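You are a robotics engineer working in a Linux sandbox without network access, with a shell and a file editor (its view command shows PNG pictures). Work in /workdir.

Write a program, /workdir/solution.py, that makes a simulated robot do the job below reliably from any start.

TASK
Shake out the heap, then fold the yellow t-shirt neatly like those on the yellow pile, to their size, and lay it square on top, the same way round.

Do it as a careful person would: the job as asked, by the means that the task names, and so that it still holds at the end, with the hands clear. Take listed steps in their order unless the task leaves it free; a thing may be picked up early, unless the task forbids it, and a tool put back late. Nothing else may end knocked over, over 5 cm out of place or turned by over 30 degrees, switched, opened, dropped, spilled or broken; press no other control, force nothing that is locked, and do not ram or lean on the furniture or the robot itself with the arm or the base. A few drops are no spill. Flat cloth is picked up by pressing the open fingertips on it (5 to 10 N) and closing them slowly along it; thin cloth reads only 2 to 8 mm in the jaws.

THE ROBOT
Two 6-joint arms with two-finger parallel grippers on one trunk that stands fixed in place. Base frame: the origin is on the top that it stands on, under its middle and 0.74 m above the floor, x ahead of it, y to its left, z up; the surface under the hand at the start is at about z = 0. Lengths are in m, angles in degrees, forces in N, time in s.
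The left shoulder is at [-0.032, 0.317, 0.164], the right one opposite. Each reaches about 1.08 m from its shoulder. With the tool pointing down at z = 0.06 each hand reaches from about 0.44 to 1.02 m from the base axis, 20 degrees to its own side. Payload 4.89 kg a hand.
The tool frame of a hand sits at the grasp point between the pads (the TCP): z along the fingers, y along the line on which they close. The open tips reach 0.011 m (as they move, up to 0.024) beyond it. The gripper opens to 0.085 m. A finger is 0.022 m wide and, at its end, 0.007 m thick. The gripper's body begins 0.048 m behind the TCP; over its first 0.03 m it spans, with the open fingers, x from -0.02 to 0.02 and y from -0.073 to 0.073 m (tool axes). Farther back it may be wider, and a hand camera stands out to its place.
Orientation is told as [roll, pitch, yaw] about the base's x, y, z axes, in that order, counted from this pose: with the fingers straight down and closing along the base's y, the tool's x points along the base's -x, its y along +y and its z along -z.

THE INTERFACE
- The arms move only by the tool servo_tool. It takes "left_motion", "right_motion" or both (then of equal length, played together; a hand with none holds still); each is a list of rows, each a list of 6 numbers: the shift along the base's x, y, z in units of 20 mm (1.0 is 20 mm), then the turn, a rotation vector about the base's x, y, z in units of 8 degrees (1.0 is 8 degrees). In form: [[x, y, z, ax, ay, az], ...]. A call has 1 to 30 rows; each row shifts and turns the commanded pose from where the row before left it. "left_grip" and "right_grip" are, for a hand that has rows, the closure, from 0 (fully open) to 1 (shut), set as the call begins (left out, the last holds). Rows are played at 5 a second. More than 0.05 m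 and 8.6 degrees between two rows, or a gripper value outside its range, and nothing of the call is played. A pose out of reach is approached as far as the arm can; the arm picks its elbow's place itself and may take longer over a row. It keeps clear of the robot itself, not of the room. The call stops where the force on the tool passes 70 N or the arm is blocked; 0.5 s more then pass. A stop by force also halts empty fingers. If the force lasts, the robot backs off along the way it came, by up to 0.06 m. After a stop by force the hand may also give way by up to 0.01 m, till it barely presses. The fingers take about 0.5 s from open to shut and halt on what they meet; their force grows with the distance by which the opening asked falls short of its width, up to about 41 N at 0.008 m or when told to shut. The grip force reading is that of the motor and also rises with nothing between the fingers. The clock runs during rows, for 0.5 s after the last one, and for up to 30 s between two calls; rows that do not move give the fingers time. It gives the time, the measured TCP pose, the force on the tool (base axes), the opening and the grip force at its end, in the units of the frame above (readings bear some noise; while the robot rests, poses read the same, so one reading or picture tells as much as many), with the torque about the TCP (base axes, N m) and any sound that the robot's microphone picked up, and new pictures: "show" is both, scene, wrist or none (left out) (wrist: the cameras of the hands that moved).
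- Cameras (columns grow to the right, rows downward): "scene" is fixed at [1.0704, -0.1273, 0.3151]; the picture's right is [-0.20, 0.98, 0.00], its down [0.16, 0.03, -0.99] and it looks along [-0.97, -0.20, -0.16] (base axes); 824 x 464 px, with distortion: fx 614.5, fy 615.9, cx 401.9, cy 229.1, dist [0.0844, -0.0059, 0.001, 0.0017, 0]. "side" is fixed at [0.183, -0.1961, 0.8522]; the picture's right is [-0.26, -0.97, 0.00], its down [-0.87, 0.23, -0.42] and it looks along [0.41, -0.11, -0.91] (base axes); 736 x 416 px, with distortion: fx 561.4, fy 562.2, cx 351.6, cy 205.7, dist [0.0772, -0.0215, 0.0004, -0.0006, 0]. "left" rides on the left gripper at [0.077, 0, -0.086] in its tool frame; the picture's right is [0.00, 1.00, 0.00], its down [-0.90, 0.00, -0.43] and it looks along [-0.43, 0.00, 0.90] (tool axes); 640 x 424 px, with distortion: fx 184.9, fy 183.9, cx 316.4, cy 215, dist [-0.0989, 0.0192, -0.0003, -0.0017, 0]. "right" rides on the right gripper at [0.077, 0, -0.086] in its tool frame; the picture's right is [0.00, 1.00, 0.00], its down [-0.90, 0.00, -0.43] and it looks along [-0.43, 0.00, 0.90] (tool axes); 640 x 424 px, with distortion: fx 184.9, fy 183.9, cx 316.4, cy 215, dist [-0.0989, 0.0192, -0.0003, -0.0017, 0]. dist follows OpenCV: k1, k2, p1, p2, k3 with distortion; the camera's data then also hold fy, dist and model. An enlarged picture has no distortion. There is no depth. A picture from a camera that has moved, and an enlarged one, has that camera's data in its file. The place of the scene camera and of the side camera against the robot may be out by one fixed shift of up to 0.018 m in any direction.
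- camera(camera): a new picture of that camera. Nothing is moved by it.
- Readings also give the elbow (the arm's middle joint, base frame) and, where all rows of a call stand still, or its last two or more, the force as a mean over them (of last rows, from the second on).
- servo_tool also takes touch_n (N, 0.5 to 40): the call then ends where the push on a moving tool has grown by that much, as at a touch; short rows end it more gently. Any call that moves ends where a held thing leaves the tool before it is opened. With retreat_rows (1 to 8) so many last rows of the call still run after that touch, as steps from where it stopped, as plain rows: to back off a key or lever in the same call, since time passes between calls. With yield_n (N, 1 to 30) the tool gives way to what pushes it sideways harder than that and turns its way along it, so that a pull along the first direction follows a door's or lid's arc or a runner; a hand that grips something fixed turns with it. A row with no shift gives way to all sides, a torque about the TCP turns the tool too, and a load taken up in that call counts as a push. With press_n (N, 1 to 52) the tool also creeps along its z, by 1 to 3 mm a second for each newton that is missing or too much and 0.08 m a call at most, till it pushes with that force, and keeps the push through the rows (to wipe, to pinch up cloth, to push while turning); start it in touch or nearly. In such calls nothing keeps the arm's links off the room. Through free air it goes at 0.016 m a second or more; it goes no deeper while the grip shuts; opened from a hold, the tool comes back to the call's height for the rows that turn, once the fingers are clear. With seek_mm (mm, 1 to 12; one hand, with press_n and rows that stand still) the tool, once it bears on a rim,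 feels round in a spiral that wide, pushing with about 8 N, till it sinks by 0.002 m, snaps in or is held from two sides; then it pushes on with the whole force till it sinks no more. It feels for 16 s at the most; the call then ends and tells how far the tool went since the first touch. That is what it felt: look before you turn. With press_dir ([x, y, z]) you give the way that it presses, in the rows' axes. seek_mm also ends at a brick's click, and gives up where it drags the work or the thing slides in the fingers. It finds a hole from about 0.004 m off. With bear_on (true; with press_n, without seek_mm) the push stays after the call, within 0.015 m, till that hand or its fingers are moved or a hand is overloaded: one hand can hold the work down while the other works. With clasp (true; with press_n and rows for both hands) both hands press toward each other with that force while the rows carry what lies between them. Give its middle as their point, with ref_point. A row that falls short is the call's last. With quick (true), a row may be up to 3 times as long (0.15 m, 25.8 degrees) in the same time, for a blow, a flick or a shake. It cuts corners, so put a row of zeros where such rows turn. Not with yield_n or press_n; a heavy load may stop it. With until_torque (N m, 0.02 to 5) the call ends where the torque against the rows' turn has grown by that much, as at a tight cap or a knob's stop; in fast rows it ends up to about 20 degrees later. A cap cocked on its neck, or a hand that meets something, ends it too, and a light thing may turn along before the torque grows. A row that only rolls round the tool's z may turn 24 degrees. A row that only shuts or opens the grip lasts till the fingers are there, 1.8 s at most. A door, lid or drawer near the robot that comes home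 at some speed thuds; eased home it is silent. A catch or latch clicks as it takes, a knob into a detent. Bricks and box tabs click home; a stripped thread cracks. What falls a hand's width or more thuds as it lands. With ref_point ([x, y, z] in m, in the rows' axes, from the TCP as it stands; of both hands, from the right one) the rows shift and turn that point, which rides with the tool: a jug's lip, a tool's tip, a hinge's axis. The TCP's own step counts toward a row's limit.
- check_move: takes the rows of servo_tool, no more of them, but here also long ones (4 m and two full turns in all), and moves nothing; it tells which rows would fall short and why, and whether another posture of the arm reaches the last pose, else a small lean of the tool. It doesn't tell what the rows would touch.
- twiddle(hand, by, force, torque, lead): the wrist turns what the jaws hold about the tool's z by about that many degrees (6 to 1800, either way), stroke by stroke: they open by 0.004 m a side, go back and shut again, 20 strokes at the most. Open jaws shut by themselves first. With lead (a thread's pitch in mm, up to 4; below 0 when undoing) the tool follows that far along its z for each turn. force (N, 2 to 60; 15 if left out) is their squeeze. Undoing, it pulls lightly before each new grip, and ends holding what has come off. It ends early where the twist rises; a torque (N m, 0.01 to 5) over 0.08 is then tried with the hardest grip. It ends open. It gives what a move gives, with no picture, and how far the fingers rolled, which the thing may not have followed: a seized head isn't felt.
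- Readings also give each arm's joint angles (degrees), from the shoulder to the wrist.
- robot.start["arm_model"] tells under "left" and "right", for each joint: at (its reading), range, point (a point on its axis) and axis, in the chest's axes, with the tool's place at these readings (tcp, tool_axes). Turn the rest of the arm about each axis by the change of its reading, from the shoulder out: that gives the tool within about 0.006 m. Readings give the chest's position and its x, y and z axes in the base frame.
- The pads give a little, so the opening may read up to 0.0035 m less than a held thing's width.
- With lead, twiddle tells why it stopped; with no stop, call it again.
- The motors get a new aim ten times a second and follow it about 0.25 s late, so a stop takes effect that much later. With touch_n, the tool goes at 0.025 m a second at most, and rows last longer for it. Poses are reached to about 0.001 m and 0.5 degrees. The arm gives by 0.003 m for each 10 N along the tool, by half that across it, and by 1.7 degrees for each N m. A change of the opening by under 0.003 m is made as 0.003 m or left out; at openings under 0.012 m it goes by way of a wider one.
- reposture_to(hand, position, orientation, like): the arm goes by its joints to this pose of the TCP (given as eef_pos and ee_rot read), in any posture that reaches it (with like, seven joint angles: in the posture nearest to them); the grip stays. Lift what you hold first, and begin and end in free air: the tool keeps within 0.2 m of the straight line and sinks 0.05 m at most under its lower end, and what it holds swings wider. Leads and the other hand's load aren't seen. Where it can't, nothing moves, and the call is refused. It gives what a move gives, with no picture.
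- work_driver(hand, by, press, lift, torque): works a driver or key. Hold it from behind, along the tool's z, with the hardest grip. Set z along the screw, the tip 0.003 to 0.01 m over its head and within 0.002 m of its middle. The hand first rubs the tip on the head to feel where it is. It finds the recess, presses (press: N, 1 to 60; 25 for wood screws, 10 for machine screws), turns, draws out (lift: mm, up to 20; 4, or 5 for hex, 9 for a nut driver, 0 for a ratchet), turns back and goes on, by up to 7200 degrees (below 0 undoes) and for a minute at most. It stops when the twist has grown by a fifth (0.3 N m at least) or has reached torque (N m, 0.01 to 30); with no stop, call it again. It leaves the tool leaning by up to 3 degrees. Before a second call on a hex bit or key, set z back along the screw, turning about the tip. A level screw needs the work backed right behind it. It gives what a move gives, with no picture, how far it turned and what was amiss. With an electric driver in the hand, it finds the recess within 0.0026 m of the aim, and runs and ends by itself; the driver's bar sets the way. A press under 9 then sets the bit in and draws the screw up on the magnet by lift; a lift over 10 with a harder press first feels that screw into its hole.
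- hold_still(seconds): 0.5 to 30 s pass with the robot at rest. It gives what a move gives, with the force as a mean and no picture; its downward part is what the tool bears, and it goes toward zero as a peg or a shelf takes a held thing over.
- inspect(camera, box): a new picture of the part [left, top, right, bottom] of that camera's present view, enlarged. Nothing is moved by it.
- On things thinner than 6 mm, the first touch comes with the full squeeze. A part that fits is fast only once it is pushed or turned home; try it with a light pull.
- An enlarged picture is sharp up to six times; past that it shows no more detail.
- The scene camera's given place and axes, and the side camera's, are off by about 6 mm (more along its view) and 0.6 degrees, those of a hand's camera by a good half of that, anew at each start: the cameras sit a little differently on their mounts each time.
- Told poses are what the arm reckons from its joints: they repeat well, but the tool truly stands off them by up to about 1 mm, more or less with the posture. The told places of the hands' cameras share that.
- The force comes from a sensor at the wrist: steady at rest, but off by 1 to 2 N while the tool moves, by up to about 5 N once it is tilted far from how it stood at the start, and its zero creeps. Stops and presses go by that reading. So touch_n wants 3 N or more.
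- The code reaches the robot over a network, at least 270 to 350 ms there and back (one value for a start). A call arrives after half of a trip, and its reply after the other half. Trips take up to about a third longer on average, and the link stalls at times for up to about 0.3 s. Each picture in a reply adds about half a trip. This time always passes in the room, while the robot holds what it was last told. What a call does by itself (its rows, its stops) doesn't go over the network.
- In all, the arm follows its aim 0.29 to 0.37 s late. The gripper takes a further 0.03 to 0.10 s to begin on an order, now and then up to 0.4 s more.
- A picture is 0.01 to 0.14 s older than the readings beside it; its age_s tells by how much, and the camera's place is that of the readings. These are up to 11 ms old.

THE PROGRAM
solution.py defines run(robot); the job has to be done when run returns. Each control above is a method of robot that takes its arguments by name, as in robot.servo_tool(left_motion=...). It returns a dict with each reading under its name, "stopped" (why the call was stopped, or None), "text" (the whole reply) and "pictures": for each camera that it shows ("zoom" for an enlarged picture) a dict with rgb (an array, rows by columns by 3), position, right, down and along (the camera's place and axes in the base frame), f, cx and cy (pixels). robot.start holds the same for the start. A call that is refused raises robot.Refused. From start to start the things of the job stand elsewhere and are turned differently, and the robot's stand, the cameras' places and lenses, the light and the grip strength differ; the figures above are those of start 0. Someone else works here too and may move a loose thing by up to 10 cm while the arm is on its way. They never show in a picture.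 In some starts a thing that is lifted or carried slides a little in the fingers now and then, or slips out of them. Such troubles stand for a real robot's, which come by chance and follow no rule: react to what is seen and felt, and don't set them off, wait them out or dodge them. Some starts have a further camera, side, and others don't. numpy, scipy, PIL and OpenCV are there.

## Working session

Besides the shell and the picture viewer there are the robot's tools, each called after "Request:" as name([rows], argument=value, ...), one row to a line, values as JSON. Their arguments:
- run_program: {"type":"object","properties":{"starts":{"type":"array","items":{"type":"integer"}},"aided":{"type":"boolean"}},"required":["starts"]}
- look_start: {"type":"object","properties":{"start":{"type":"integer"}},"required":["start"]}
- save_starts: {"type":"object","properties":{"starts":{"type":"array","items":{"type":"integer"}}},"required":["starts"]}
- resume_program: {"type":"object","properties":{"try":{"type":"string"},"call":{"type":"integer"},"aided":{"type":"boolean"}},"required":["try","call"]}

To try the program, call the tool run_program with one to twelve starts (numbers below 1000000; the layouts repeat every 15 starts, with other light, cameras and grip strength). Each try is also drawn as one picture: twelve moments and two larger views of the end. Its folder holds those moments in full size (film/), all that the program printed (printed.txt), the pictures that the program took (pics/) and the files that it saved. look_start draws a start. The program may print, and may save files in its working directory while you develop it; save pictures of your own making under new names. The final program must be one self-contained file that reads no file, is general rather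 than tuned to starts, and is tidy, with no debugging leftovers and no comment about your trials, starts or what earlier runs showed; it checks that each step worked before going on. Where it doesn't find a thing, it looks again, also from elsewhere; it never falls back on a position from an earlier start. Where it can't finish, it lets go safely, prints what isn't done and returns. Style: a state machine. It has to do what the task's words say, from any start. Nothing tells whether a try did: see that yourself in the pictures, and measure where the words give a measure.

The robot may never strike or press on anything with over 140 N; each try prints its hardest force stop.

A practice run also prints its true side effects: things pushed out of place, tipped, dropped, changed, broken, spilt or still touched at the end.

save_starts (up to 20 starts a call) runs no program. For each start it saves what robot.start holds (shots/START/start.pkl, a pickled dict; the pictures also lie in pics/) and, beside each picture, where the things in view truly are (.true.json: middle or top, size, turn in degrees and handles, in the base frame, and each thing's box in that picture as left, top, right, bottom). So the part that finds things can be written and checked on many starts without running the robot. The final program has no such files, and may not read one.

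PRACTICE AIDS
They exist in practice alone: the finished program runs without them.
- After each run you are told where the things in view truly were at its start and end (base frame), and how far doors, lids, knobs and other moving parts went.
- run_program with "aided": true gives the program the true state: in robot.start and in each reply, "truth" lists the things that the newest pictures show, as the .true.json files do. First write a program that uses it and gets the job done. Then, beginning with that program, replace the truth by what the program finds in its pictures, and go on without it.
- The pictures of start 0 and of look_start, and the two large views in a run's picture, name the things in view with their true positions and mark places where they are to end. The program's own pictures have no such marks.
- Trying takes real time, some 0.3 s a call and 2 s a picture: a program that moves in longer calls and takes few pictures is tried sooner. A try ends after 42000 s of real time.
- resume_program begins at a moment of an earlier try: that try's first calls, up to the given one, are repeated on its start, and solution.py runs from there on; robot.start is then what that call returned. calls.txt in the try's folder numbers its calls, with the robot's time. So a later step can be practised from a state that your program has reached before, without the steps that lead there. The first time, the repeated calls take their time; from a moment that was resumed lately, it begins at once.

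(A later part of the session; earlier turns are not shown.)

```bash
cd /workdir && cat prog/d_see.py
```

```text
# ---------------------------------------------------------------- seeing

FLOOR = -0.74


def project(picture, points):
    """Pixels of points in a picture; far outside for what lies behind the camera."""
    d = points - np.asarray(picture['position'])
    z = d @ np.asarray(picture['along'])
    seen = z > 1e-3
    x, y = (d @ np.asarray(picture[axis]) / np.maximum(z, 1e-3) for axis in ('right', 'down'))
    if picture.get('dist') is not None:
        k1, k2, p1, p2, k3 = picture['dist']
        r = x * x + y * y
        seen &= r < 9
        s = 1 + k1 * r + k2 * r ** 2 + k3 * r ** 3
        x, y = (x * s + 2 * p1 * x * y + p2 * (r + 2 * x * x),
                y * s + p1 * (r + 2 * y * y) + 2 * p2 * x * y)
    pixels = np.stack([picture['f'] * x + picture['cx'],
                       picture.get('fy', picture['f']) * y + picture['cy']], -1)
    return np.where(seen[..., None], pixels, -1e4).astype(np.float32)


class View:
    """A hand camera's picture, redrawn as a map of the level plane at height z."""

    def __init__(self, picture, middle, z, half=0.42, cell=0.002):
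        self.picture, self.z, self.cell = picture, z, cell
        self.corner = np.asarray(middle, float) + half
        n = int(2 * half / cell)
        self.xy = self.place(np.stack(np.meshgrid(np.arange(n), np.arange(n)), -1))
        pixels = project(picture, np.dstack([self.xy, np.full((n, n), z)]))
        rows, columns = picture['rgb'].shape[:2]
        rows = min(rows, picture['cy'] + 0.2 * picture['f'])  # the fingers begin there
        self.seen = ((pixels > 1) & (pixels < [columns - 2, rows - 2])).all(-1)
        rgb = cv2.remap(picture['rgb'], pixels, None, cv2.INTER_LINEAR)
        self.rgb = cv2.GaussianBlur(rgb, (0, 0), 0.6).astype(np.float32)
        bright = self.rgb[..., :2].max(-1)
        self.cloth = (bright - self.rgb[..., 2] > 0.48 * bright) & (bright > 30) & self.seen

    def place(self, pixel):
        return self.corner - np.asarray(pixel, float)[..., ::-1] * self.cell

    def pixel(self, xy):
        return ((self.corner - np.asarray(xy, float)) / self.cell)[..., ::-1]

    def read(self, layer, xy):
        column, row = np.moveaxis(self.pixel(xy), -1, 0)
        return ndimage.map_coordinates(layer, [row, column], order=1, mode='nearest')

    def hidden_by(self, pile):
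        """The part of the map that the pile covers."""
        eye, foot = np.asarray(self.picture['position']), pile.corners(0.008)
        top = eye[:2] + (foot - eye[:2]) * (eye[2] - self.z) / (eye[2] - pile.height)
        hull = cv2.convexHull(np.int32(self.pixel(np.r_[foot, top])))
        return cv2.fillPoly(np.zeros(self.seen.shape, np.uint8), [hull], 1) > 0

    def pieces(self, mask):
        mask = cv2.morphologyEx(mask.astype(np.uint8), cv2.MORPH_OPEN, np.ones((3, 3)))
        contours = cv2.findContours(mask, cv2.RETR_EXTERNAL, cv2.CHAIN_APPROX_NONE)[0]
        return [c for c in contours if cv2.contourArea(c) * self.cell ** 2 > 0.006]

    def cloth_near(self, xy, without=None):
        """The piece of cloth nearest to a point, leaving out a pile; None if there is none."""
        pieces = self.pieces(self.cloth & ~self.hidden_by(without) if without else self.cloth)
        point = tuple(self.pixel(xy).tolist())
        if not pieces:
            return None
        return Cloth(self, max(pieces, key=lambda c: cv2.pointPolygonTest(c, point, True)))


class Part:
    """A stretch of the shirt's outline, given by its right half, and the seam that runs along it."""

    def __init__(self, half, inward, seam=None):
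        corners = np.array([(-u, v) for u, v in half[::-1]] + half)
        points, normals = [], []
        for a, b in zip(corners, corners[1:]):
            count = round(norm(b - a) / 0.008)
            points += [a + (b - a) * (i + 0.5) / count for i in range(count)]
            normals += [perp(unit(b - a)) * inward] * count
        self.points, self.normals, self.seam = np.array(points), np.array(normals), seam


def arc(half_width, v, bow):
    u = np.linspace(-half_width, half_width, 30)
    return np.c_[u, v - bow * u * u]


LENGTH = 0.43       # of the flat shirt, from the collar's tips to the hem
PRINT_AREA = 0.0024  # of the green picture on its chest
COLLAR_LINE = [(0.025, 0.011), (0.053, 0), (0.06, 0.013)]
COLLAR = Part(COLLAR_LINE + [(0.08, 0.021)], 1, arc(0.05, 0.031, 4.2))
NECK = Part(COLLAR_LINE + [(0.138, 0.044)], 1, COLLAR.seam)
HEM = Part([(0.154, 0), (0.155, -0.06)], -1, arc(0.13, -0.018, 0))

Fit = namedtuple('Fit', 'misfit frame')


class Cloth:
    """One piece of cloth in a view."""

    def __init__(self, view, contour):
        self.view = view
        self.mask = cv2.drawContours(np.zeros(view.seen.shape, np.uint8), [contour], 0, 1, -1) > 0
        self.points = view.xy[self.mask]
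        self.outline = view.place(contour[:, 0])
        self.middle = self.points.mean(0)
        self.whole = bool(ndimage.binary_erosion(view.seen, iterations=2)[self.mask].all())
        inside, outside = (ndimage.distance_transform_edt(m) for m in (self.mask, ~self.mask))
        depth = np.where(self.mask, inside - 0.5, 0.5 - outside)
        self.depth = cv2.GaussianBlur(depth, (0, 0), 1) * view.cell
        hue = view.rgb[..., 1] / (view.rgb[..., 0] + 1)
        self.print = view.xy[(hue > 1.35 * np.median(hue[self.mask])) & (self.depth > 0.003)]
        self.print_shown = len(self.print) * view.cell ** 2 / PRINT_AREA
        shade = np.log(view.rgb[..., :2].sum(-1) + 10)
        self.seams = cv2.GaussianBlur(shade, (0, 0), 3) - cv2.GaussianBlur(shade, (0, 0), 0.7)

    def within(self, xy):
        """How far points lie within the outline."""
        return self.view.read(self.depth, xy)

    def inward(self, xy, reach=0.004):
        slope = np.stack([self.within(xy + d) - self.within(xy - d) for d in np.eye(2) * reach], -1)
        return slope / np.maximum(norm(slope, axis=-1, keepdims=True), 1e-9)

    def rim(self, start, d):
        """How far the cloth reaches from a point along d."""
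        t = np.arange(0, 0.5, 0.001)
        return t[self.within(start + t[:, None] * d) > 0].max(initial=0)

    def sides(self, frame, v):
        """How far the cloth reaches to either side of the frame's axis, by the sign of u."""
        return {s: self.rim(frame(0, v), s * frame.u) for s in (1, -1)}

    def reach(self, frame, side, first, last):
        """Where the outline reaches farthest to one side between two values of v: its v and u."""
        u, v = frame.of(self.outline).T
        k = np.argmax(np.where((first < v) & (v < last), side * u - 0.3 * abs(v - first - 0.05), -1))
        return v[k], side * u[k]

    def length(self, frame):
        """How far the cloth reaches along the frame's axis."""
        return np.mean([self.rim(frame(u, 0), frame.v) for u in (-0.04, 0, 0.04)])

    def midline(self, frame, first, last):
        """The frame, moved and turned to lie midway between the sides from one v to another."""
        v = np.linspace(first, last, 8)
        sides = [self.sides(frame, x) for x in v]
        slope, u = np.polyfit(v, [(s[1] - s[-1]) / 2 for s in sides], 1)
        return Frame(frame(u, 0), frame.v + slope * frame.u)

    def ends(self, bias):
        """Points of the outline that stick out most, one for each direction; bias favours one."""
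        spokes = self.outline - self.middle
        worth = norm(spokes, axis=1) + spokes @ bias
        while worth.max() > 0:
            point = self.outline[worth.argmax()]
            yield point
            worth[norm(self.outline - point, axis=1) < 0.08] = 0

    def tip(self, point):
        """Where to pinch a corner of the outline, and the way into the cloth from there."""
        d = unit(self.points[norm(self.points - point, axis=1) < 0.035].mean(0) - point)
        return point + 0.016 * d, d

    def seam(self, frame, line):
        """How clearly a seam shows along a line."""
        return max(self.view.read(self.seams, frame(line[:, 0], line[:, 1] + shift)).mean()
                   for shift in np.linspace(-0.008, 0.008, 9))

    def settle(self, part, frame):
        """Slides a part of the outline from a frame onto the cloth's rim."""
        origin, axes = frame.o, np.array([frame.u, frame.v])
        for _ in range(12):
            xy = part.points @ axes + origin
            middle, error, slope = xy.mean(0), self.within(xy), self.inward(xy)
            weight = 1 / np.sqrt(1 + (error / 0.005) ** 2)
            rates = np.c_[slope, (perp((xy - middle).T).T * slope).sum(1)] * weight[:, None]
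            move = np.linalg.solve(rates.T @ rates + np.diag([1e-2, 1e-2, 1e-4]),
                                   -rates.T @ (error * weight))
            turn = spin(math.degrees(move[2]))[:2, :2].T
            origin, axes = (origin - middle) @ turn + middle + move[:2], axes @ turn
        xy = part.points @ axes + origin
        askew = 1 - (self.inward(xy) * (part.normals @ axes)).sum(1)
        misfit = np.minimum(abs(self.within(xy)), 0.02).mean() + 0.01 * askew.mean()
        return Fit(misfit, Frame(origin, axes[1]))

    def find(self, part):
        """The place along the whole rim where a part of the outline and its seam fit best."""
        rim = self.outline[::3]
        normal = self.inward(rim, 0.012)
        fits = []
        for k in np.array([1, 3, 5]) * len(part.points) // 6:
            angle = np.arctan2(normal[:, 1], normal[:, 0]) - math.radians(heading(part.normals[k]))
            axes = Rotation.from_rotvec(np.outer(-angle, UP)).as_matrix()[:, :2, :2]
            origin = rim - part.points[k] @ axes
            xy, inward = part.points @ axes + origin[:, None], part.normals @ axes
            error = sum(np.minimum(abs(self.within(xy + d * inward) - d), 0.02).mean(1)
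                        for d in (0.008, -0.008))
            fits += [self.settle(part, Frame(origin[i], axes[i, 1])) for i in np.argsort(error)[:3]]
        fits = [Fit(misfit + 0.004 * np.clip(1 - self.seam(frame, part.seam) / 0.025, 0, 1), frame)
                for misfit, frame in fits]
        return min(fits, key=lambda fit: fit.misfit)

    def collar_near(self, frame):
        """The frame, moved to where the collar has got to; None if it doesn't show there."""
        fit = min((self.settle(COLLAR, Frame(frame(u, v), frame.v))
                   for u in (-0.03, -0.015, 0, 0.015, 0.03) for v in (0, 0.02)),
                  key=lambda fit: fit.misfit)
        log('   collar', fit.misfit, frame.of(fit.frame.o), swing(frame.v, fit.frame.v))
        if fit.misfit < 0.004 and abs(swing(frame.v, fit.frame.v)) < 20:
            return Frame(fit.frame.o, frame.v)
        return None

    def box(self):
        """The smallest rectangle round the cloth: its middle, long direction, length and width."""
        middle, size, angle = cv2.minAreaRect(self.outline.astype(np.float32))
        return np.array(middle), way(angle + 90 * (size[1] > size[0])), max(size), min(size)

    def squareness(self):
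        _, _, length, width = self.box()
        return len(self.points) * self.view.cell ** 2 / (length * width)


def overview(pictures, z):
    return [View(picture, (0.2, 0), z, 1.2, 0.008) for picture in pictures]


def table_outline(pictures):
    """The outward normals and distances of the table's four edges; it is told by its tint."""
    tints = []
    for view in overview(pictures, 0):
        red, green, blue = np.moveaxis(view.rgb, -1, 0)
        total = red + green + blue + 1
        plain = view.seen & (total > 120) & (blue > 0.7 * np.maximum(red, green))
        tint = np.where(plain, (2 * green - red - blue) / total, np.nan)
        tints.append(tint - np.nanmedian(tint[norm(view.xy - (0.3, 0), axis=-1) < 0.22]))
    known = np.isfinite(tints).any(0)
    xy = view.xy[known]
    vote = np.clip(np.nanmedian(np.array(tints)[:, known], 0) / 0.02 + 1, -1, 1)
    marks = np.arange(-1.6, 1.6, 0.004)

    def rectangle(angle):
        normals = np.array([way(angle + 90 * k) for k in range(4)])
        far, limits = xy @ normals.T, normals @ (0.3, 0) + 0.15
        for k in list(range(4)) * 3:
            band = np.delete(far < limits, k, 1).all(1)
            sums = np.histogram(far[band, k], marks, weights=vote[band])[0].cumsum()
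            limits[k] = marks[1 + sums.argmax()]
        return sums.max(), angle, normals, limits

    best = max(map(rectangle, range(0, 90, 3)), key=lambda found: found[0])
    return max(map(rectangle, best[1] + np.linspace(-2, 2, 9)), key=lambda found: found[0])[2:]


def floor_behind(pictures, normals, limits):
    """For each edge of the table, whether two pictures show the same floor pattern behind it."""
    patterns, bands = [], []
    for picture in pictures:
        view, eye = View(picture, (0.3, 0), FLOOR, 2.4, 0.015), np.asarray(picture['position'])
        shade = np.log(view.rgb.sum(-1) + 30)
        patterns.append(np.clip(cv2.GaussianBlur(shade, (0, 0), 1) - cv2.GaussianBlur(shade, (0, 0), 3),
                                -0.02, 0.02))
        beyond = (eye[:2] + (view.xy - eye[:2]) * eye[2] / (eye[2] - FLOOR)) @ normals.T - limits
        alone = ndimage.binary_erosion(view.seen, iterations=5) & ((beyond > 0).sum(-1) == 1)
        bands.append(alone[..., None] & (beyond > 0.04) & (beyond < 0.45))
    floor = [False] * 4
    for k, (i, j) in itertools.product(range(4), itertools.combinations(range(len(pictures)), 2)):
        both = bands[i][..., k] & bands[j][..., k]
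        if both.sum() > 300:
            log('   floor', k, i, j, np.corrcoef(patterns[i][both], patterns[j][both])[0, 1])
            floor[k] |= np.corrcoef(patterns[i][both], patterns[j][both])[0, 1] > 0.3
    return floor


def find_edges(pictures, poses):
    """The table's edges; each is a wall unless the floor shows behind it or the robot is over it."""
    normals, limits = table_outline(pictures)
    robot = np.concatenate([MAST[0]] + [posture(hand, p[None], axes[None])[1][0]
                                        for hand, (p, axes) in poses.items()])
    free = ((robot[:, :2] @ normals.T).max(0) > limits) | floor_behind(pictures, normals, limits)
    return [Edge(*edge) for edge in zip(normals, limits, ~free)]


def find_cloths(pictures, room):
    """The pieces of cloth on the table, the squarest first."""
    views = overview(pictures, 0.03)
    votes = sum(view.cloth * 1.0 - 0.4 * view.seen for view in views)
    mask = (votes > 0) & (room.on_table(views[0].xy) > -0.05)
    return sorted((Cloth(views[0], piece) for piece in views[0].pieces(mask)),
                  key=lambda cloth: -cloth.squareness())


def print_height(pictures, near):
    """The height of the chest print near a point, from where the rays to it meet, or None."""
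    cloths = [View(picture, near, 0.04, 0.2).cloth_near(near) for picture in pictures]
    across, eyes = [], []
    for cloth in cloths:
        if cloth and 0.7 < cloth.print_shown < 1.4:
            eyes.append(np.asarray(cloth.view.picture['position']))
            ray = unit(at(cloth.print.mean(0), cloth.view.z) - eyes[-1])
            across.append(np.eye(3) - np.outer(ray, ray))
    if not across or np.linalg.eigvalsh(sum(across))[0] < 0.02:
        return None
    return np.linalg.solve(sum(across), sum(a @ eye for a, eye in zip(across, eyes)))[2]


def read_pile(cloth):
    """The top shirt of a pile, or None if the cloth is not a folded shirt with its print up."""
    if not cloth or not cloth.whole or cloth.squareness() < 0.85 or cloth.print_shown < 0.6:
        return None
    middle, down, length, width = cloth.box()
    down = down * np.sign((cloth.print.mean(0) - middle) @ down)
    frame = Frame(middle - down * length / 2, down)
    return Pile(frame, width, length, cloth.view.z, frame.of(cloth.print.mean(0))[1])


def lies_flat(cloth, frame, hem, neck):
    """Whether hem and shoulders both show, squarely and at the shirt's full length."""
    u, v = neck.frame.of(hem.frame.o)
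    width = min(sum(cloth.sides(frame, x).values()) for x in (0.25, 0.32, 0.39))
    log('see', hem.misfit, neck.misfit, u, v, width, cloth.print_shown, heading(hem.frame.v), heading(neck.frame.v))
    return (hem.misfit < 0.0045 and neck.misfit < 0.005 and abs(u) < 0.03
            and v > LENGTH - 0.02 and width > 0.275)


def side_marks(cloth, frame, side, width):
    """Where sleeve and hem of one side still have to be folded in: v, u and the u of the fold."""
    sleeve, out = cloth.reach(frame, side, 0.06, 0.2)
    sleeve += 0.012 * (out > 0.21)
    marks = []
    for v, inset, loss in ((sleeve, 0.014, 0.011 if out > 0.2 else 0.005),
                           (cloth.length(frame) - 0.02, 0.012, 0.008)):
        sides = cloth.sides(frame, v)
        if sides[side] > width / 2 + 0.03:
            if sides[-side] < width / 2 + 0.03:
                crease = np.clip(width - sides[-side], width / 2 - 0.012, width / 2 + 0.012)
            else:
                crease = width / 2 + 0.01 * (v > 0.3)  # the first fold draws the hem along
            marks.append((v, sides[side] - inset, crease + loss))
    return marks


def is_packet(cloth, frame, pile):
    """Whether the shirt is folded square, to the size of those on the pile."""
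    length = cloth.length(frame)
    widths = [sum(cloth.sides(frame, v).values()) for v in np.linspace(0.05, length - 0.03, 5)]
    log('   packet', length, np.array(widths), cloth.squareness())
    return (abs(length - pile.length) < 0.025 and cloth.squareness() > 0.8
            and max(abs(width - pile.width) for width in widths) < 0.03)


def left_behind(pictures, frame):
    """Whether cloth still lies where the shoulders were lifted from."""
    v = np.linspace(0.03, 0.055, 5)
    for side, picture in itertools.product((1, -1), pictures):
        view = View(picture, frame.o, 0.004, 0.15)
        patch = np.concatenate([frame(side * u, v) for u in (0.045, 0.06, 0.075)])
        log('   left behind', side, view.read(view.cloth * 1.0, patch).mean(), view.read(view.seen * 1.0, patch).mean())
        if view.read(view.cloth * 1.0, patch).mean() > 0.6:
            return True
    return False


def tops_pile(cloth, pile):
    """Whether a shirt lies square on the pile, print up and collar the same way."""
    if not cloth or cloth.print_shown < 0.6:
        return False
    uv = pile.frame.of(cloth.outline)
    edges = np.r_[uv.min(0), uv.max(0)] - [-pile.width / 2, 0, pile.width / 2, pile.length]
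    u, v = pile.frame.of(cloth.print.mean(0))
    log('   check', edges, u, v, pile.print_at, cloth.squareness(), cloth.print_shown)
    return (abs(edges).max() < 0.024 and abs(u) < 0.02 and abs(v - pile.print_at) < 0.03
            and cloth.squareness() > 0.82)
```

```bash
cd /workdir && cat prog/e_plans.py
```

```text
# ---------------------------------------------------------------- plans
# A plan is made from stops: where the fingertips are to be, and how the tools are turned there.

Stop = namedtuple('Stop', 'leg points z turn step', defaults=(np.eye(3), 0.049))
# Where to pinch a part of the shirt, how much then hangs, and how well the part has to show.
Hold = namedtuple('Hold', 'u v drop misfit')

BY_HEM = Hold(0.141, -0.016, 0.41, 0.005)
BY_SHOULDERS = Hold(0.127, 0.054, 0.375, 0.0055)
SILHOUETTE = np.array([(side * u, v) for side in (1, -1) for u, v in [
    (0.053, 0), (0.095, 0.025), (0.138, 0.045), (0.2, 0.08), (0.25, 0.115), (0.2, 0.2), (0.16, 0.32),
    (0.16, LENGTH)]])


def first_of(plans):
    return next(filter(None, plans), None)


def plans_for(room, closing, stops, cost=0.0):
    """Every way for the hands to pinch the first stop's points and take them along the others."""
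    for hands in itertools.permutations(HANDS, len(closing)):
        if any(unit(stop.points[0] - stop.points[-1])[1] * SIDE[hands[0]] < -0.6 for stop in stops):
            continue
        for signs in itertools.product((1, -1), repeat=len(hands)):
            grips = [jaws(sign * d) for sign, d in zip(signs, closing)]
            path = [{'leg': stop.leg, 'step': stop.step,
                     **{hand: pose(xy, z, stop.turn @ axes) for hand, xy, z, axes
                        in zip(hands, stop.points, np.broadcast_to(stop.z, 2), grips)}}
                    for stop in stops]
            yield Plan(cost + 0.001 * sum(norm(axes - DOWN) for axes in grips), room.parked(path), hands)


def plan_shake(room, point, closing, z, site):
    """One hand lifts the cloth by a point, and lays it down as a line across the site."""
    turn = spin((swing(closing, site.u) + 90) % 180 - 90)
    start, end = site(-0.26, 0.22), site(0.2, 0.22)
    high = max(0.2, 0.53 - room.pile.beside(point))
    return room.choose(plans_for(room, [closing], [
        Stop('pinch', [point], z), Stop('lift', [point], high), Stop('lift', [start], 0.53, turn),
        Stop('lay', [start], 0.45, turn), Stop('lay', [end], 0.01, turn)]))


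def plan_hang(room, points, closing, drop, end, d, across, slack=0.02):
    """Both hands lift the cloth, turn it until the first point lies towards across, and draw it
    along d onto the table."""
    span, middle = points[0] - points[1], np.mean(points, 0)
    angle = swing(span, across)

    def stop(name, xy, z, part=1.0):
        turn = spin(angle * part)
        half = turn[:2, :2] @ unit(span) * (norm(span) - slack) / 2
        return Stop(name, [xy + half, xy - half], z, turn)

    top, start = end - d * drop / 2, end - d * (drop + 0.03)
    return room.choose(plans_for(room, closing, [
        Stop('pinch', points, 0.003), stop('lift', middle, 0.1, 0),
        stop('lift', (middle + top) / 2, drop * 0.7, 0.5), stop('lift', top, drop + 0.04),
        stop('lay', start, drop + 0.03), stop('lay', start, drop),
        stop('lay', end - 0.03 * d, 0.025), stop('lay', end, 0.008)]))


def plan_flatten(room, hold, frame, face_up, site):
    """Hangs the shirt from its hem or its shoulders, and lays it face down on the site."""
    side = -1 if face_up else 1
    points = [frame(side * hold.u, hold.v), frame(-side * hold.u, hold.v)]
    end, d = (site(0, LENGTH - 0.022), site.v) if hold is BY_HEM else (site(0, hold.v), -site.v)
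    return plan_hang(room, points, [frame.u] * 2, hold.drop, end, d, site.u)


def folds_for(room, points, goals, z, tilt, land, cost=0.0):
    """Plans that take points over to their goals in an arc, the tools leaning into it."""
    points, goals = np.array(points), np.array(goals)
    d, radius = unit(goals[0] - points[0]), norm(goals - points, axis=1) / 2
    arc = [(0, z, 0), (0.1, z + 0.012 + 0.35 * radius, 0), (0.5, land + 0.008 + 0.8 * radius, 0.3),
           (0.875, land + 0.01 + 0.3 * radius, 0.8), (1, land, 1)]
    return plans_for(room, [d] * len(points), [
        Stop('fold' if t else 'pinch', points + t * (goals - points), height, lean(d, tilt * part), 0.03)
        for t, height, part in arc], cost)


def plan_side(room, frame, side, marks):
    """Folds one side in; a mark gives v, the u that is pinched and the u that the fold passes."""
    return room.choose(folds_for(
        room, [frame(side * u, v) for v, u, _ in marks],
        [frame(side * (2 * crease - u), v) for v, u, crease in marks], 0.003, 35, 0.012))


def plan_half(room, frame, length, sides):
    """Lays the hem of the folded strip over its shoulders, pinching as near the hem as there is room."""
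    u, plans = np.array([sides[1] - 0.022, 0.022 - sides[-1]]), []
    for inset in (0, 0.008, 0.016, 0.024, 0.032):
        v = length - 0.013 - inset
        plans += folds_for(room, frame(u, v), frame(u - u.mean(), 2 * room.pile.length + 0.045 - v),
                           0.006, 25, 0.02, inset / 2)
    return room.choose(plans)


def plan_stack(room, frame, length, u, v, scoop):
    """Lifts the folded shirt by its shoulders and lays it, turned over, on the pile.

    The tools lean outwards by scoop for the pinch, so that one finger gets under all the layers.
    """
    pile, drop = room.pile, length - v
    d, angle = -pile.frame.v, swing(frame.v, -pile.frame.v)
    top, shoulders = pile.height + 0.008, (pile.length - length) / 2 + v - 0.007

    def taken(name, ahead, z, tilt=0.0, step=0.03):
        return Stop(name, frame(u, v + ahead), z, lean(frame.v, tilt), step)

    def laid(name, back, z, tilt, step):
        return Stop(name, pile.frame(-u, shoulders + back), top + z, lean(d, tilt) @ spin(angle), step)

    return room.choose([plan for cost, first, last in ((0, 0, 50), (0.002, 45, 50), (0.01, 0, 20))
                        for plan in plans_for(room, [frame.v] * 2, [
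        taken('pinch', 0, 0.002, -scoop), taken('raise', 0.01, 0.045, step=0.02),
        taken('raise', 0.11, 0.09), taken('carry', 0.8 * drop, drop + 0.02),
        taken('carry', 0.8 * drop, top + drop + 0.06, step=0.049),
        laid('carry', drop + 0.005, drop + 0.05, first, 0.03),
        laid('lay', drop + 0.005, drop + 0.005, first, 0.012),
        laid('lay', 0.04, 0.06, max(first, 0.8 * last), 0.025),
        laid('lay', 0, 0.025, last, 0.012)], cost)], 4)


def sites_at(room, angle):
    """Places where the flat shirt, hem towards an angle, lies clear of all else, with their cost."""
    middles = np.mgrid[0.1:0.8:0.01, -0.6:0.6:0.01].reshape(2, -1).T
    origins = middles - way(angle) * LENGTH / 2
    xy = origins[:, None] + Frame((0, 0), way(angle))(*SILHOUETTE.T)
    posts = np.min([norm(xy - post, axis=-1) for post in [(0, 0), *BASES.values()]], 0)
    spare = np.min([3 * (room.on_table(xy) - np.where(SILHOUETTE[:, 1] < LENGTH, 0.025, 0.065)),
                    (room.pile.beside(xy) - 0.025) / 2, posts - 0.1], (0, 2))
    costs = 0.1 * norm(middles - (0.5, 0), axis=1) + 0.3 * np.maximum(0.03 - spare, 0)
    costs[spare < 0] = np.inf
    for _ in range(3):
        best = costs.argmin()
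        if np.isfinite(costs[best]):
            yield costs[best], Frame(origins[best], way(angle))
        costs[norm(middles - middles[best], axis=1) < 0.07] = np.inf


def rehearse(room, site):
    """The cost of flattening, folding and stacking from a site; infinite where there is no room."""
    pile, total = room.pile, 0.0
    half = pile.width / 2
    marks = [(0.125, 0.22, half), (LENGTH - 0.02, 0.14, half)]
    for make in (lambda: plan_half(room, site, LENGTH, {1: half, -1: half}),
                 lambda: plan_side(room, site, 1, marks),
                 lambda: plan_side(room, site, -1, marks),
                 lambda: plan_flatten(room, BY_HEM, Frame(site(0, LENGTH - 0.05), site.v), False, site),
                 lambda: plan_stack(room, site, pile.length, np.array([1, -1]) * (half - 0.02), 0.04, 10)):
        plan = make()
        log('  rehearse', plan and round(plan.cost, 4))
        if not plan:
            return math.inf
        total += plan.cost
    return total


def choose_site(room):
    """Where to fold: the collar is to point the other way from the pile's, as stacking flips it."""
    wanted = heading(-room.pile.frame.v)
    sites = sorted(((cost + 0.0002 * abs(turn), site) for turn in range(-90, 91, 10)
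                    for cost, site in sites_at(room, wanted + turn)), key=lambda found: found[0])
    rated = []
    for cost, site in sites[:24]:
        log('site', round(cost, 4), site.o.round(3), round(heading(site.v)))
        cost += rehearse(room, site)
        if cost < math.inf:
            rated.append((cost, site))
        if len(rated) == 2:
            break
    if not rated:
        raise Trouble('no room to fold the shirt')
    return min(rated, key=lambda found: found[0])[1]
```

```bash
cd /workdir && cat prog/f_job.py
```

```text
# ---------------------------------------------------------------- the job

class State(Enum):
    SURVEY = auto()      # find the table, the pile, the shirt and a site to fold on
    SHAKE = auto()       # shake the shirt out by one end and lay it down as a line
    SPREAD = auto()      # hold it up by both ends of that line and lay it open
    FLATTEN = auto()     # hold it up by hem or shoulders until it lies flat and face down
    FOLD_SIDES = auto()
    FOLD_HALF = auto()
    STACK = auto()
    CHECK = auto()
    DONE = auto()


VISITS = {State.SURVEY: 5, State.SHAKE: 8, State.SPREAD: 9, State.FLATTEN: 22, State.FOLD_SIDES: 20,
          State.FOLD_HALF: 6, State.STACK: 8, State.CHECK: 5}  # the most to each state


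class Lost(Trouble):
    """A thing is not where it was last seen."""


class Job:
    """Each step looks first, acts only on what it finds, and gives the next state."""

    def __init__(self, robot):
        self.robot = robot
        self.room = Room()
        self.arms = Arms(robot, self.room)
        self.visits = Counter()
        self.site = None     # the frame in which the shirt is to lie flat
        self.spot = None     # where the shirt should be
        self.frame = None    # its own frame, while it is being folded
        self.cloth = None    # the newest sight of it
        self.holds = []      # how it has been hung since it was shaken out
        self.folds = 0       # folds begun since it lay flat
        self.missed = 0      # lifts of the folded shirt that left layers behind

    def run(self):
        steps = {State.SURVEY: self.survey, State.SHAKE: self.shake, State.SPREAD: self.spread,
                 State.FLATTEN: self.flatten, State.FOLD_SIDES: self.fold_sides,
                 State.FOLD_HALF: self.fold_half, State.STACK: self.stack, State.CHECK: self.check}
        state = State.SURVEY
        while state is not State.DONE:
            self.visits[state] += 1
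            if self.visits[state] > VISITS[state]:
                print(f'Not done: the shirt is not folded neatly on the pile (stuck at {state.name}).')
                return self.stand_clear()
            log('==', state.name, self.arms.last['clock'])
            try:
                state = steps[state]()
            except (Trouble, self.robot.Refused) as trouble:
                print(f'{state.name}: {trouble}')
                log('!! TROUBLE', repr(trouble))
                self.let_go()
                if isinstance(trouble, Lost):
                    state = State.SURVEY
                elif state is State.FOLD_HALF:
                    state = State.FOLD_SIDES
        print('The shirt is folded and lies on the pile.')

    def let_go(self):
        with suppress(Trouble, self.robot.Refused):
            self.arms.put_back()

    def stand_clear(self):
        with suppress(Trouble, self.robot.Refused):
            self.arms.travel({hand: self.room.parks(hand)[0][0] for hand in HANDS})

    # ------------------------------------------------------------ looking

    def see_shirt(self, z=0.004, size=0.27):
        """Looks down on the shirt, a second time if part of it was out of sight."""
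        for _ in range(2):
            targets = [at(self.spot + size * way(angle), z) for angle in range(0, 360, 45)]
            picture = self.arms.look(self.spot, 0.54, np.array(targets))
            self.cloth = View(picture, self.spot, z).cloth_near(self.spot, without=self.room.pile)
            if not self.cloth:
                raise Lost('the shirt is not in sight')
            self.spot = self.cloth.middle
            if self.cloth.whole:
                break
        return self.cloth

    def look_at_pile(self, xy):
        targets = [at(xy + 0.13 * way(angle), 0.04) for angle in range(0, 360, 45)]
        return self.arms.look(xy, 0.45, np.array(targets))

    def find_pile_again(self):
        pile = self.room.pile
        view = View(self.look_at_pile(pile.middle), pile.middle, pile.height, 0.3)
        found = read_pile(view.cloth_near(pile.middle))
        log('pile again', found and (found.middle.round(4), round(heading(found.frame.v), 1), round(found.width, 3), round(found.length, 3)))
        if found:
            self.room.pile = found

    # ------------------------------------------------------------ steps

    def survey(self):
        pictures, apart = [], 0.26 + 0.07 * (0, 1, -1)[(self.visits[State.SURVEY] - 1) % 3]
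        for x, tilt in ((0.42, -10), (0.33, 32)):
            self.arms.travel({hand: (np.array([x, apart * SIDE[hand], 0.42]), lean(AHEAD, tilt) @ DOWN)
                              for hand in HANDS}, dict.fromkeys(HANDS, OPEN), show='wrist')
            pictures += [self.arms.last['pictures'][hand] for hand in HANDS]
        self.room.edges = find_edges(pictures, self.arms.aim)
        log('edges', [(round(heading(e.normal)), round(float(e.distance), 3), bool(e.wall)) for e in self.room.edges])
        cloths, known = find_cloths(pictures, self.room), self.room.pile
        if known:
            cloths.sort(key=lambda cloth: norm(cloth.middle - known.middle))
        if len(cloths) < 2:
            if not known:
                raise Lost('the pile and the heap are not both in sight')
            self.spot = known.middle
            return State.SHAKE
        near = cloths[0].middle
        pictures.append(self.look_at_pile(near))
        height = print_height(pictures, near)
        pile = height and read_pile(View(pictures[-1], near, height, 0.3).cloth_near(near))
        if not pile:
            raise Lost('the pile is not in sight')
        log('pile', pile.middle, heading(pile.frame.v), pile.width, pile.length, pile.height)
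        self.room.pile = pile
        self.site = choose_site(self.room)
        log('chosen', self.site.o, heading(self.site.v))
        self.spot = max(cloths[1:], key=lambda cloth: len(cloth.points)).middle
        return State.SHAKE

    def places_to_pick(self):
        """Pinches that would lift the shirt, the best first: point, line of closing and height."""
        pile = self.room.pile
        if pile.beside(self.spot) == 0:
            view = View(self.look_at_pile(pile.middle), pile.middle, 0.004)
            cloth = view.cloth_near(pile.middle, without=pile)
            if not cloth or pile.beside(cloth.middle) > 0.25:
                v = pile.length * (0.3, 0.5, 0.7)[self.visits[State.SHAKE] % 3]
                return [(pile.frame(0, v), d, pile.height + 0.02) for d in (pile.frame.v, pile.frame.u)]
        else:
            cloth = self.see_shirt(size=0.1)
        base = min(BASES.values(), key=lambda base: norm(base - cloth.middle))
        return [(*cloth.tip(end), 0.003) for end in cloth.ends(0.3 * unit(cloth.middle - base))
                if pile.beside(end) > 0.04]

    def shake(self):
        plans = (plan_shake(self.room, *place, self.site) for place in self.places_to_pick())
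        self.arms.pinch(first_of(plans), 0.047)
        self.arms.follow('lift')
        self.arms.shake(0.12 * self.site.u, 3)
        self.arms.follow('lay')
        self.arms.release()
        self.spot, self.holds = self.site(0, 0.22), []
        return State.SPREAD

    def hang(self, plan, width, give, site):
        """Holds the cloth taut between both hands, shakes it and lays it out on a site."""
        self.arms.pinch(plan, width)
        self.arms.follow('lift')
        self.arms.stretch(give)
        self.arms.shake(0.1 * site.v, 2)
        self.arms.follow('lay')
        self.arms.release()
        self.spot = site(0, LENGTH / 2)

    def spread(self):
        cloth, site = self.see_shirt(), self.site
        first = max(cloth.outline, key=lambda point: point @ site.u)
        second = max(cloth.outline, key=lambda point: norm(point - first))
        points, closing = zip(cloth.tip(first), cloth.tip(second))
        log('line', first, second, norm(first - second))
        plan = norm(first - second) > 0.3 and plan_hang(
            self.room, np.array(points), closing, 0.32, site(0, 0.11), -site.v, site.u, 0.01)
        if not plan:
            return State.SHAKE
        self.hang(plan, 0.047, 0.12, site)
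        return State.FLATTEN

    def flatten(self):
        cloth = self.see_shirt()
        hem, neck = cloth.find(HEM), cloth.find(NECK)
        frame = Frame(neck.frame.o, hem.frame.o - neck.frame.o)
        face_up = cloth.print_shown > 0.7
        flat = lies_flat(cloth, frame, hem, neck)
        if (flat and cloth.print_shown < 0.1 and norm(frame.o - self.site.o) < 0.06
                and abs(swing(frame.v, self.site.v)) < 12):
            self.frame, self.folds = frame, 0
            return State.FOLD_SIDES
        ends = [(BY_HEM, hem), (BY_SHOULDERS, neck)]
        if face_up or (not flat and self.holds[-1:] == [BY_HEM]):
            ends.reverse()
        ends = [(hold, fit.frame) for hold, fit in ends if fit.misfit < hold.misfit]
        if ends and len(self.holds) < 5:
            for site in self.sites_towards(ends[0][1], face_up):
                for hold, frame in ends:
                    plan = plan_flatten(self.room, hold, frame, face_up, site)
                    if plan:
                        log('hold', 'hem' if hold is BY_HEM else 'shoulders', face_up, site.o, heading(site.v), plan.cost)
                        self.holds.append(hold)
                        self.hang(plan, 0.04, 0.06, site)
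                        return State.FLATTEN
        return State.SHAKE

    def sites_towards(self, frame, face_up):
        """The site, then places on the way to it, for when the hands can't turn the shirt at once."""
        yield self.site
        turn = swing(self.site.v, -frame.v if face_up else frame.v)
        for angle in (turn / 2, turn / 2 - math.copysign(180, turn)):
            for _, site in sites_at(self.room, heading(self.site.v) + angle):
                yield site

    def fold_sides(self):
        cloth = self.see_shirt() if self.folds else self.cloth
        frame = cloth.collar_near(self.frame)
        if self.folds > 5:
            return State.SHAKE
        if not frame or cloth.length(frame) < LENGTH - 0.035:
            return State.FLATTEN
        self.frame = frame
        log('   sides', cloth.length(frame), [tuple(np.round(list(cloth.sides(frame, v).values()), 3).tolist()) for v in (0.05, 0.1, 0.15, 0.22, 0.3, 0.39)])
        for side in (1, -1):
            marks = side_marks(cloth, frame, side, self.room.pile.width)
            if marks:
                log('   marks', side, np.array(marks))
                self.folds += 1
                self.arms.pinch(plan_side(self.room, frame, side, marks), 0.035)
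                self.arms.follow('fold')
                self.arms.release()
                return State.FOLD_SIDES
        return State.FOLD_HALF

    def fold_half(self):
        self.folds += 1
        length = self.cloth.length(self.frame)
        self.frame = self.cloth.midline(self.frame, 0.06, length - 0.03)
        sides = self.cloth.sides(self.frame, length - 0.03)
        self.arms.pinch(plan_half(self.room, self.frame, length, sides), 0.04, 8)
        self.arms.follow('fold')
        self.arms.release()
        self.spot = self.frame(0, self.room.pile.length / 2)
        return State.STACK

    def stack(self):
        cloth = self.see_shirt(0.012, 0.13)
        frame = cloth.collar_near(self.frame)
        if not frame or not is_packet(cloth, frame, self.room.pile):
            return State.SHAKE
        length = cloth.length(frame)
        self.frame = frame = cloth.midline(frame, 0.05, length - 0.03)
        sides = cloth.sides(frame, 0.06)
        u = np.array([sides[1] - 0.02, 0.02 - sides[-1]])
        self.find_pile_again()
        scoop = 10 + 5 * self.missed
        self.arms.pinch(plan_stack(self.room, frame, length, u, 0.04, scoop), 0.048, 9)
        self.arms.follow('raise', show='wrist')
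        if left_behind(self.arms.last['pictures'].values(), frame):
            self.missed += 1
            raise Trouble('not all layers came up')
        self.arms.follow('carry')
        self.spot = self.room.pile.middle
        self.arms.follow('lay')
        self.arms.release()
        return State.CHECK

    def check(self):
        pile = self.room.pile
        view = View(self.look_at_pile(pile.middle), pile.middle, pile.height + 0.02, 0.3)
        return State.DONE if tops_pile(view.cloth_near(pile.middle), pile) else State.SHAKE


def run(robot):
    Job(robot).run()
```

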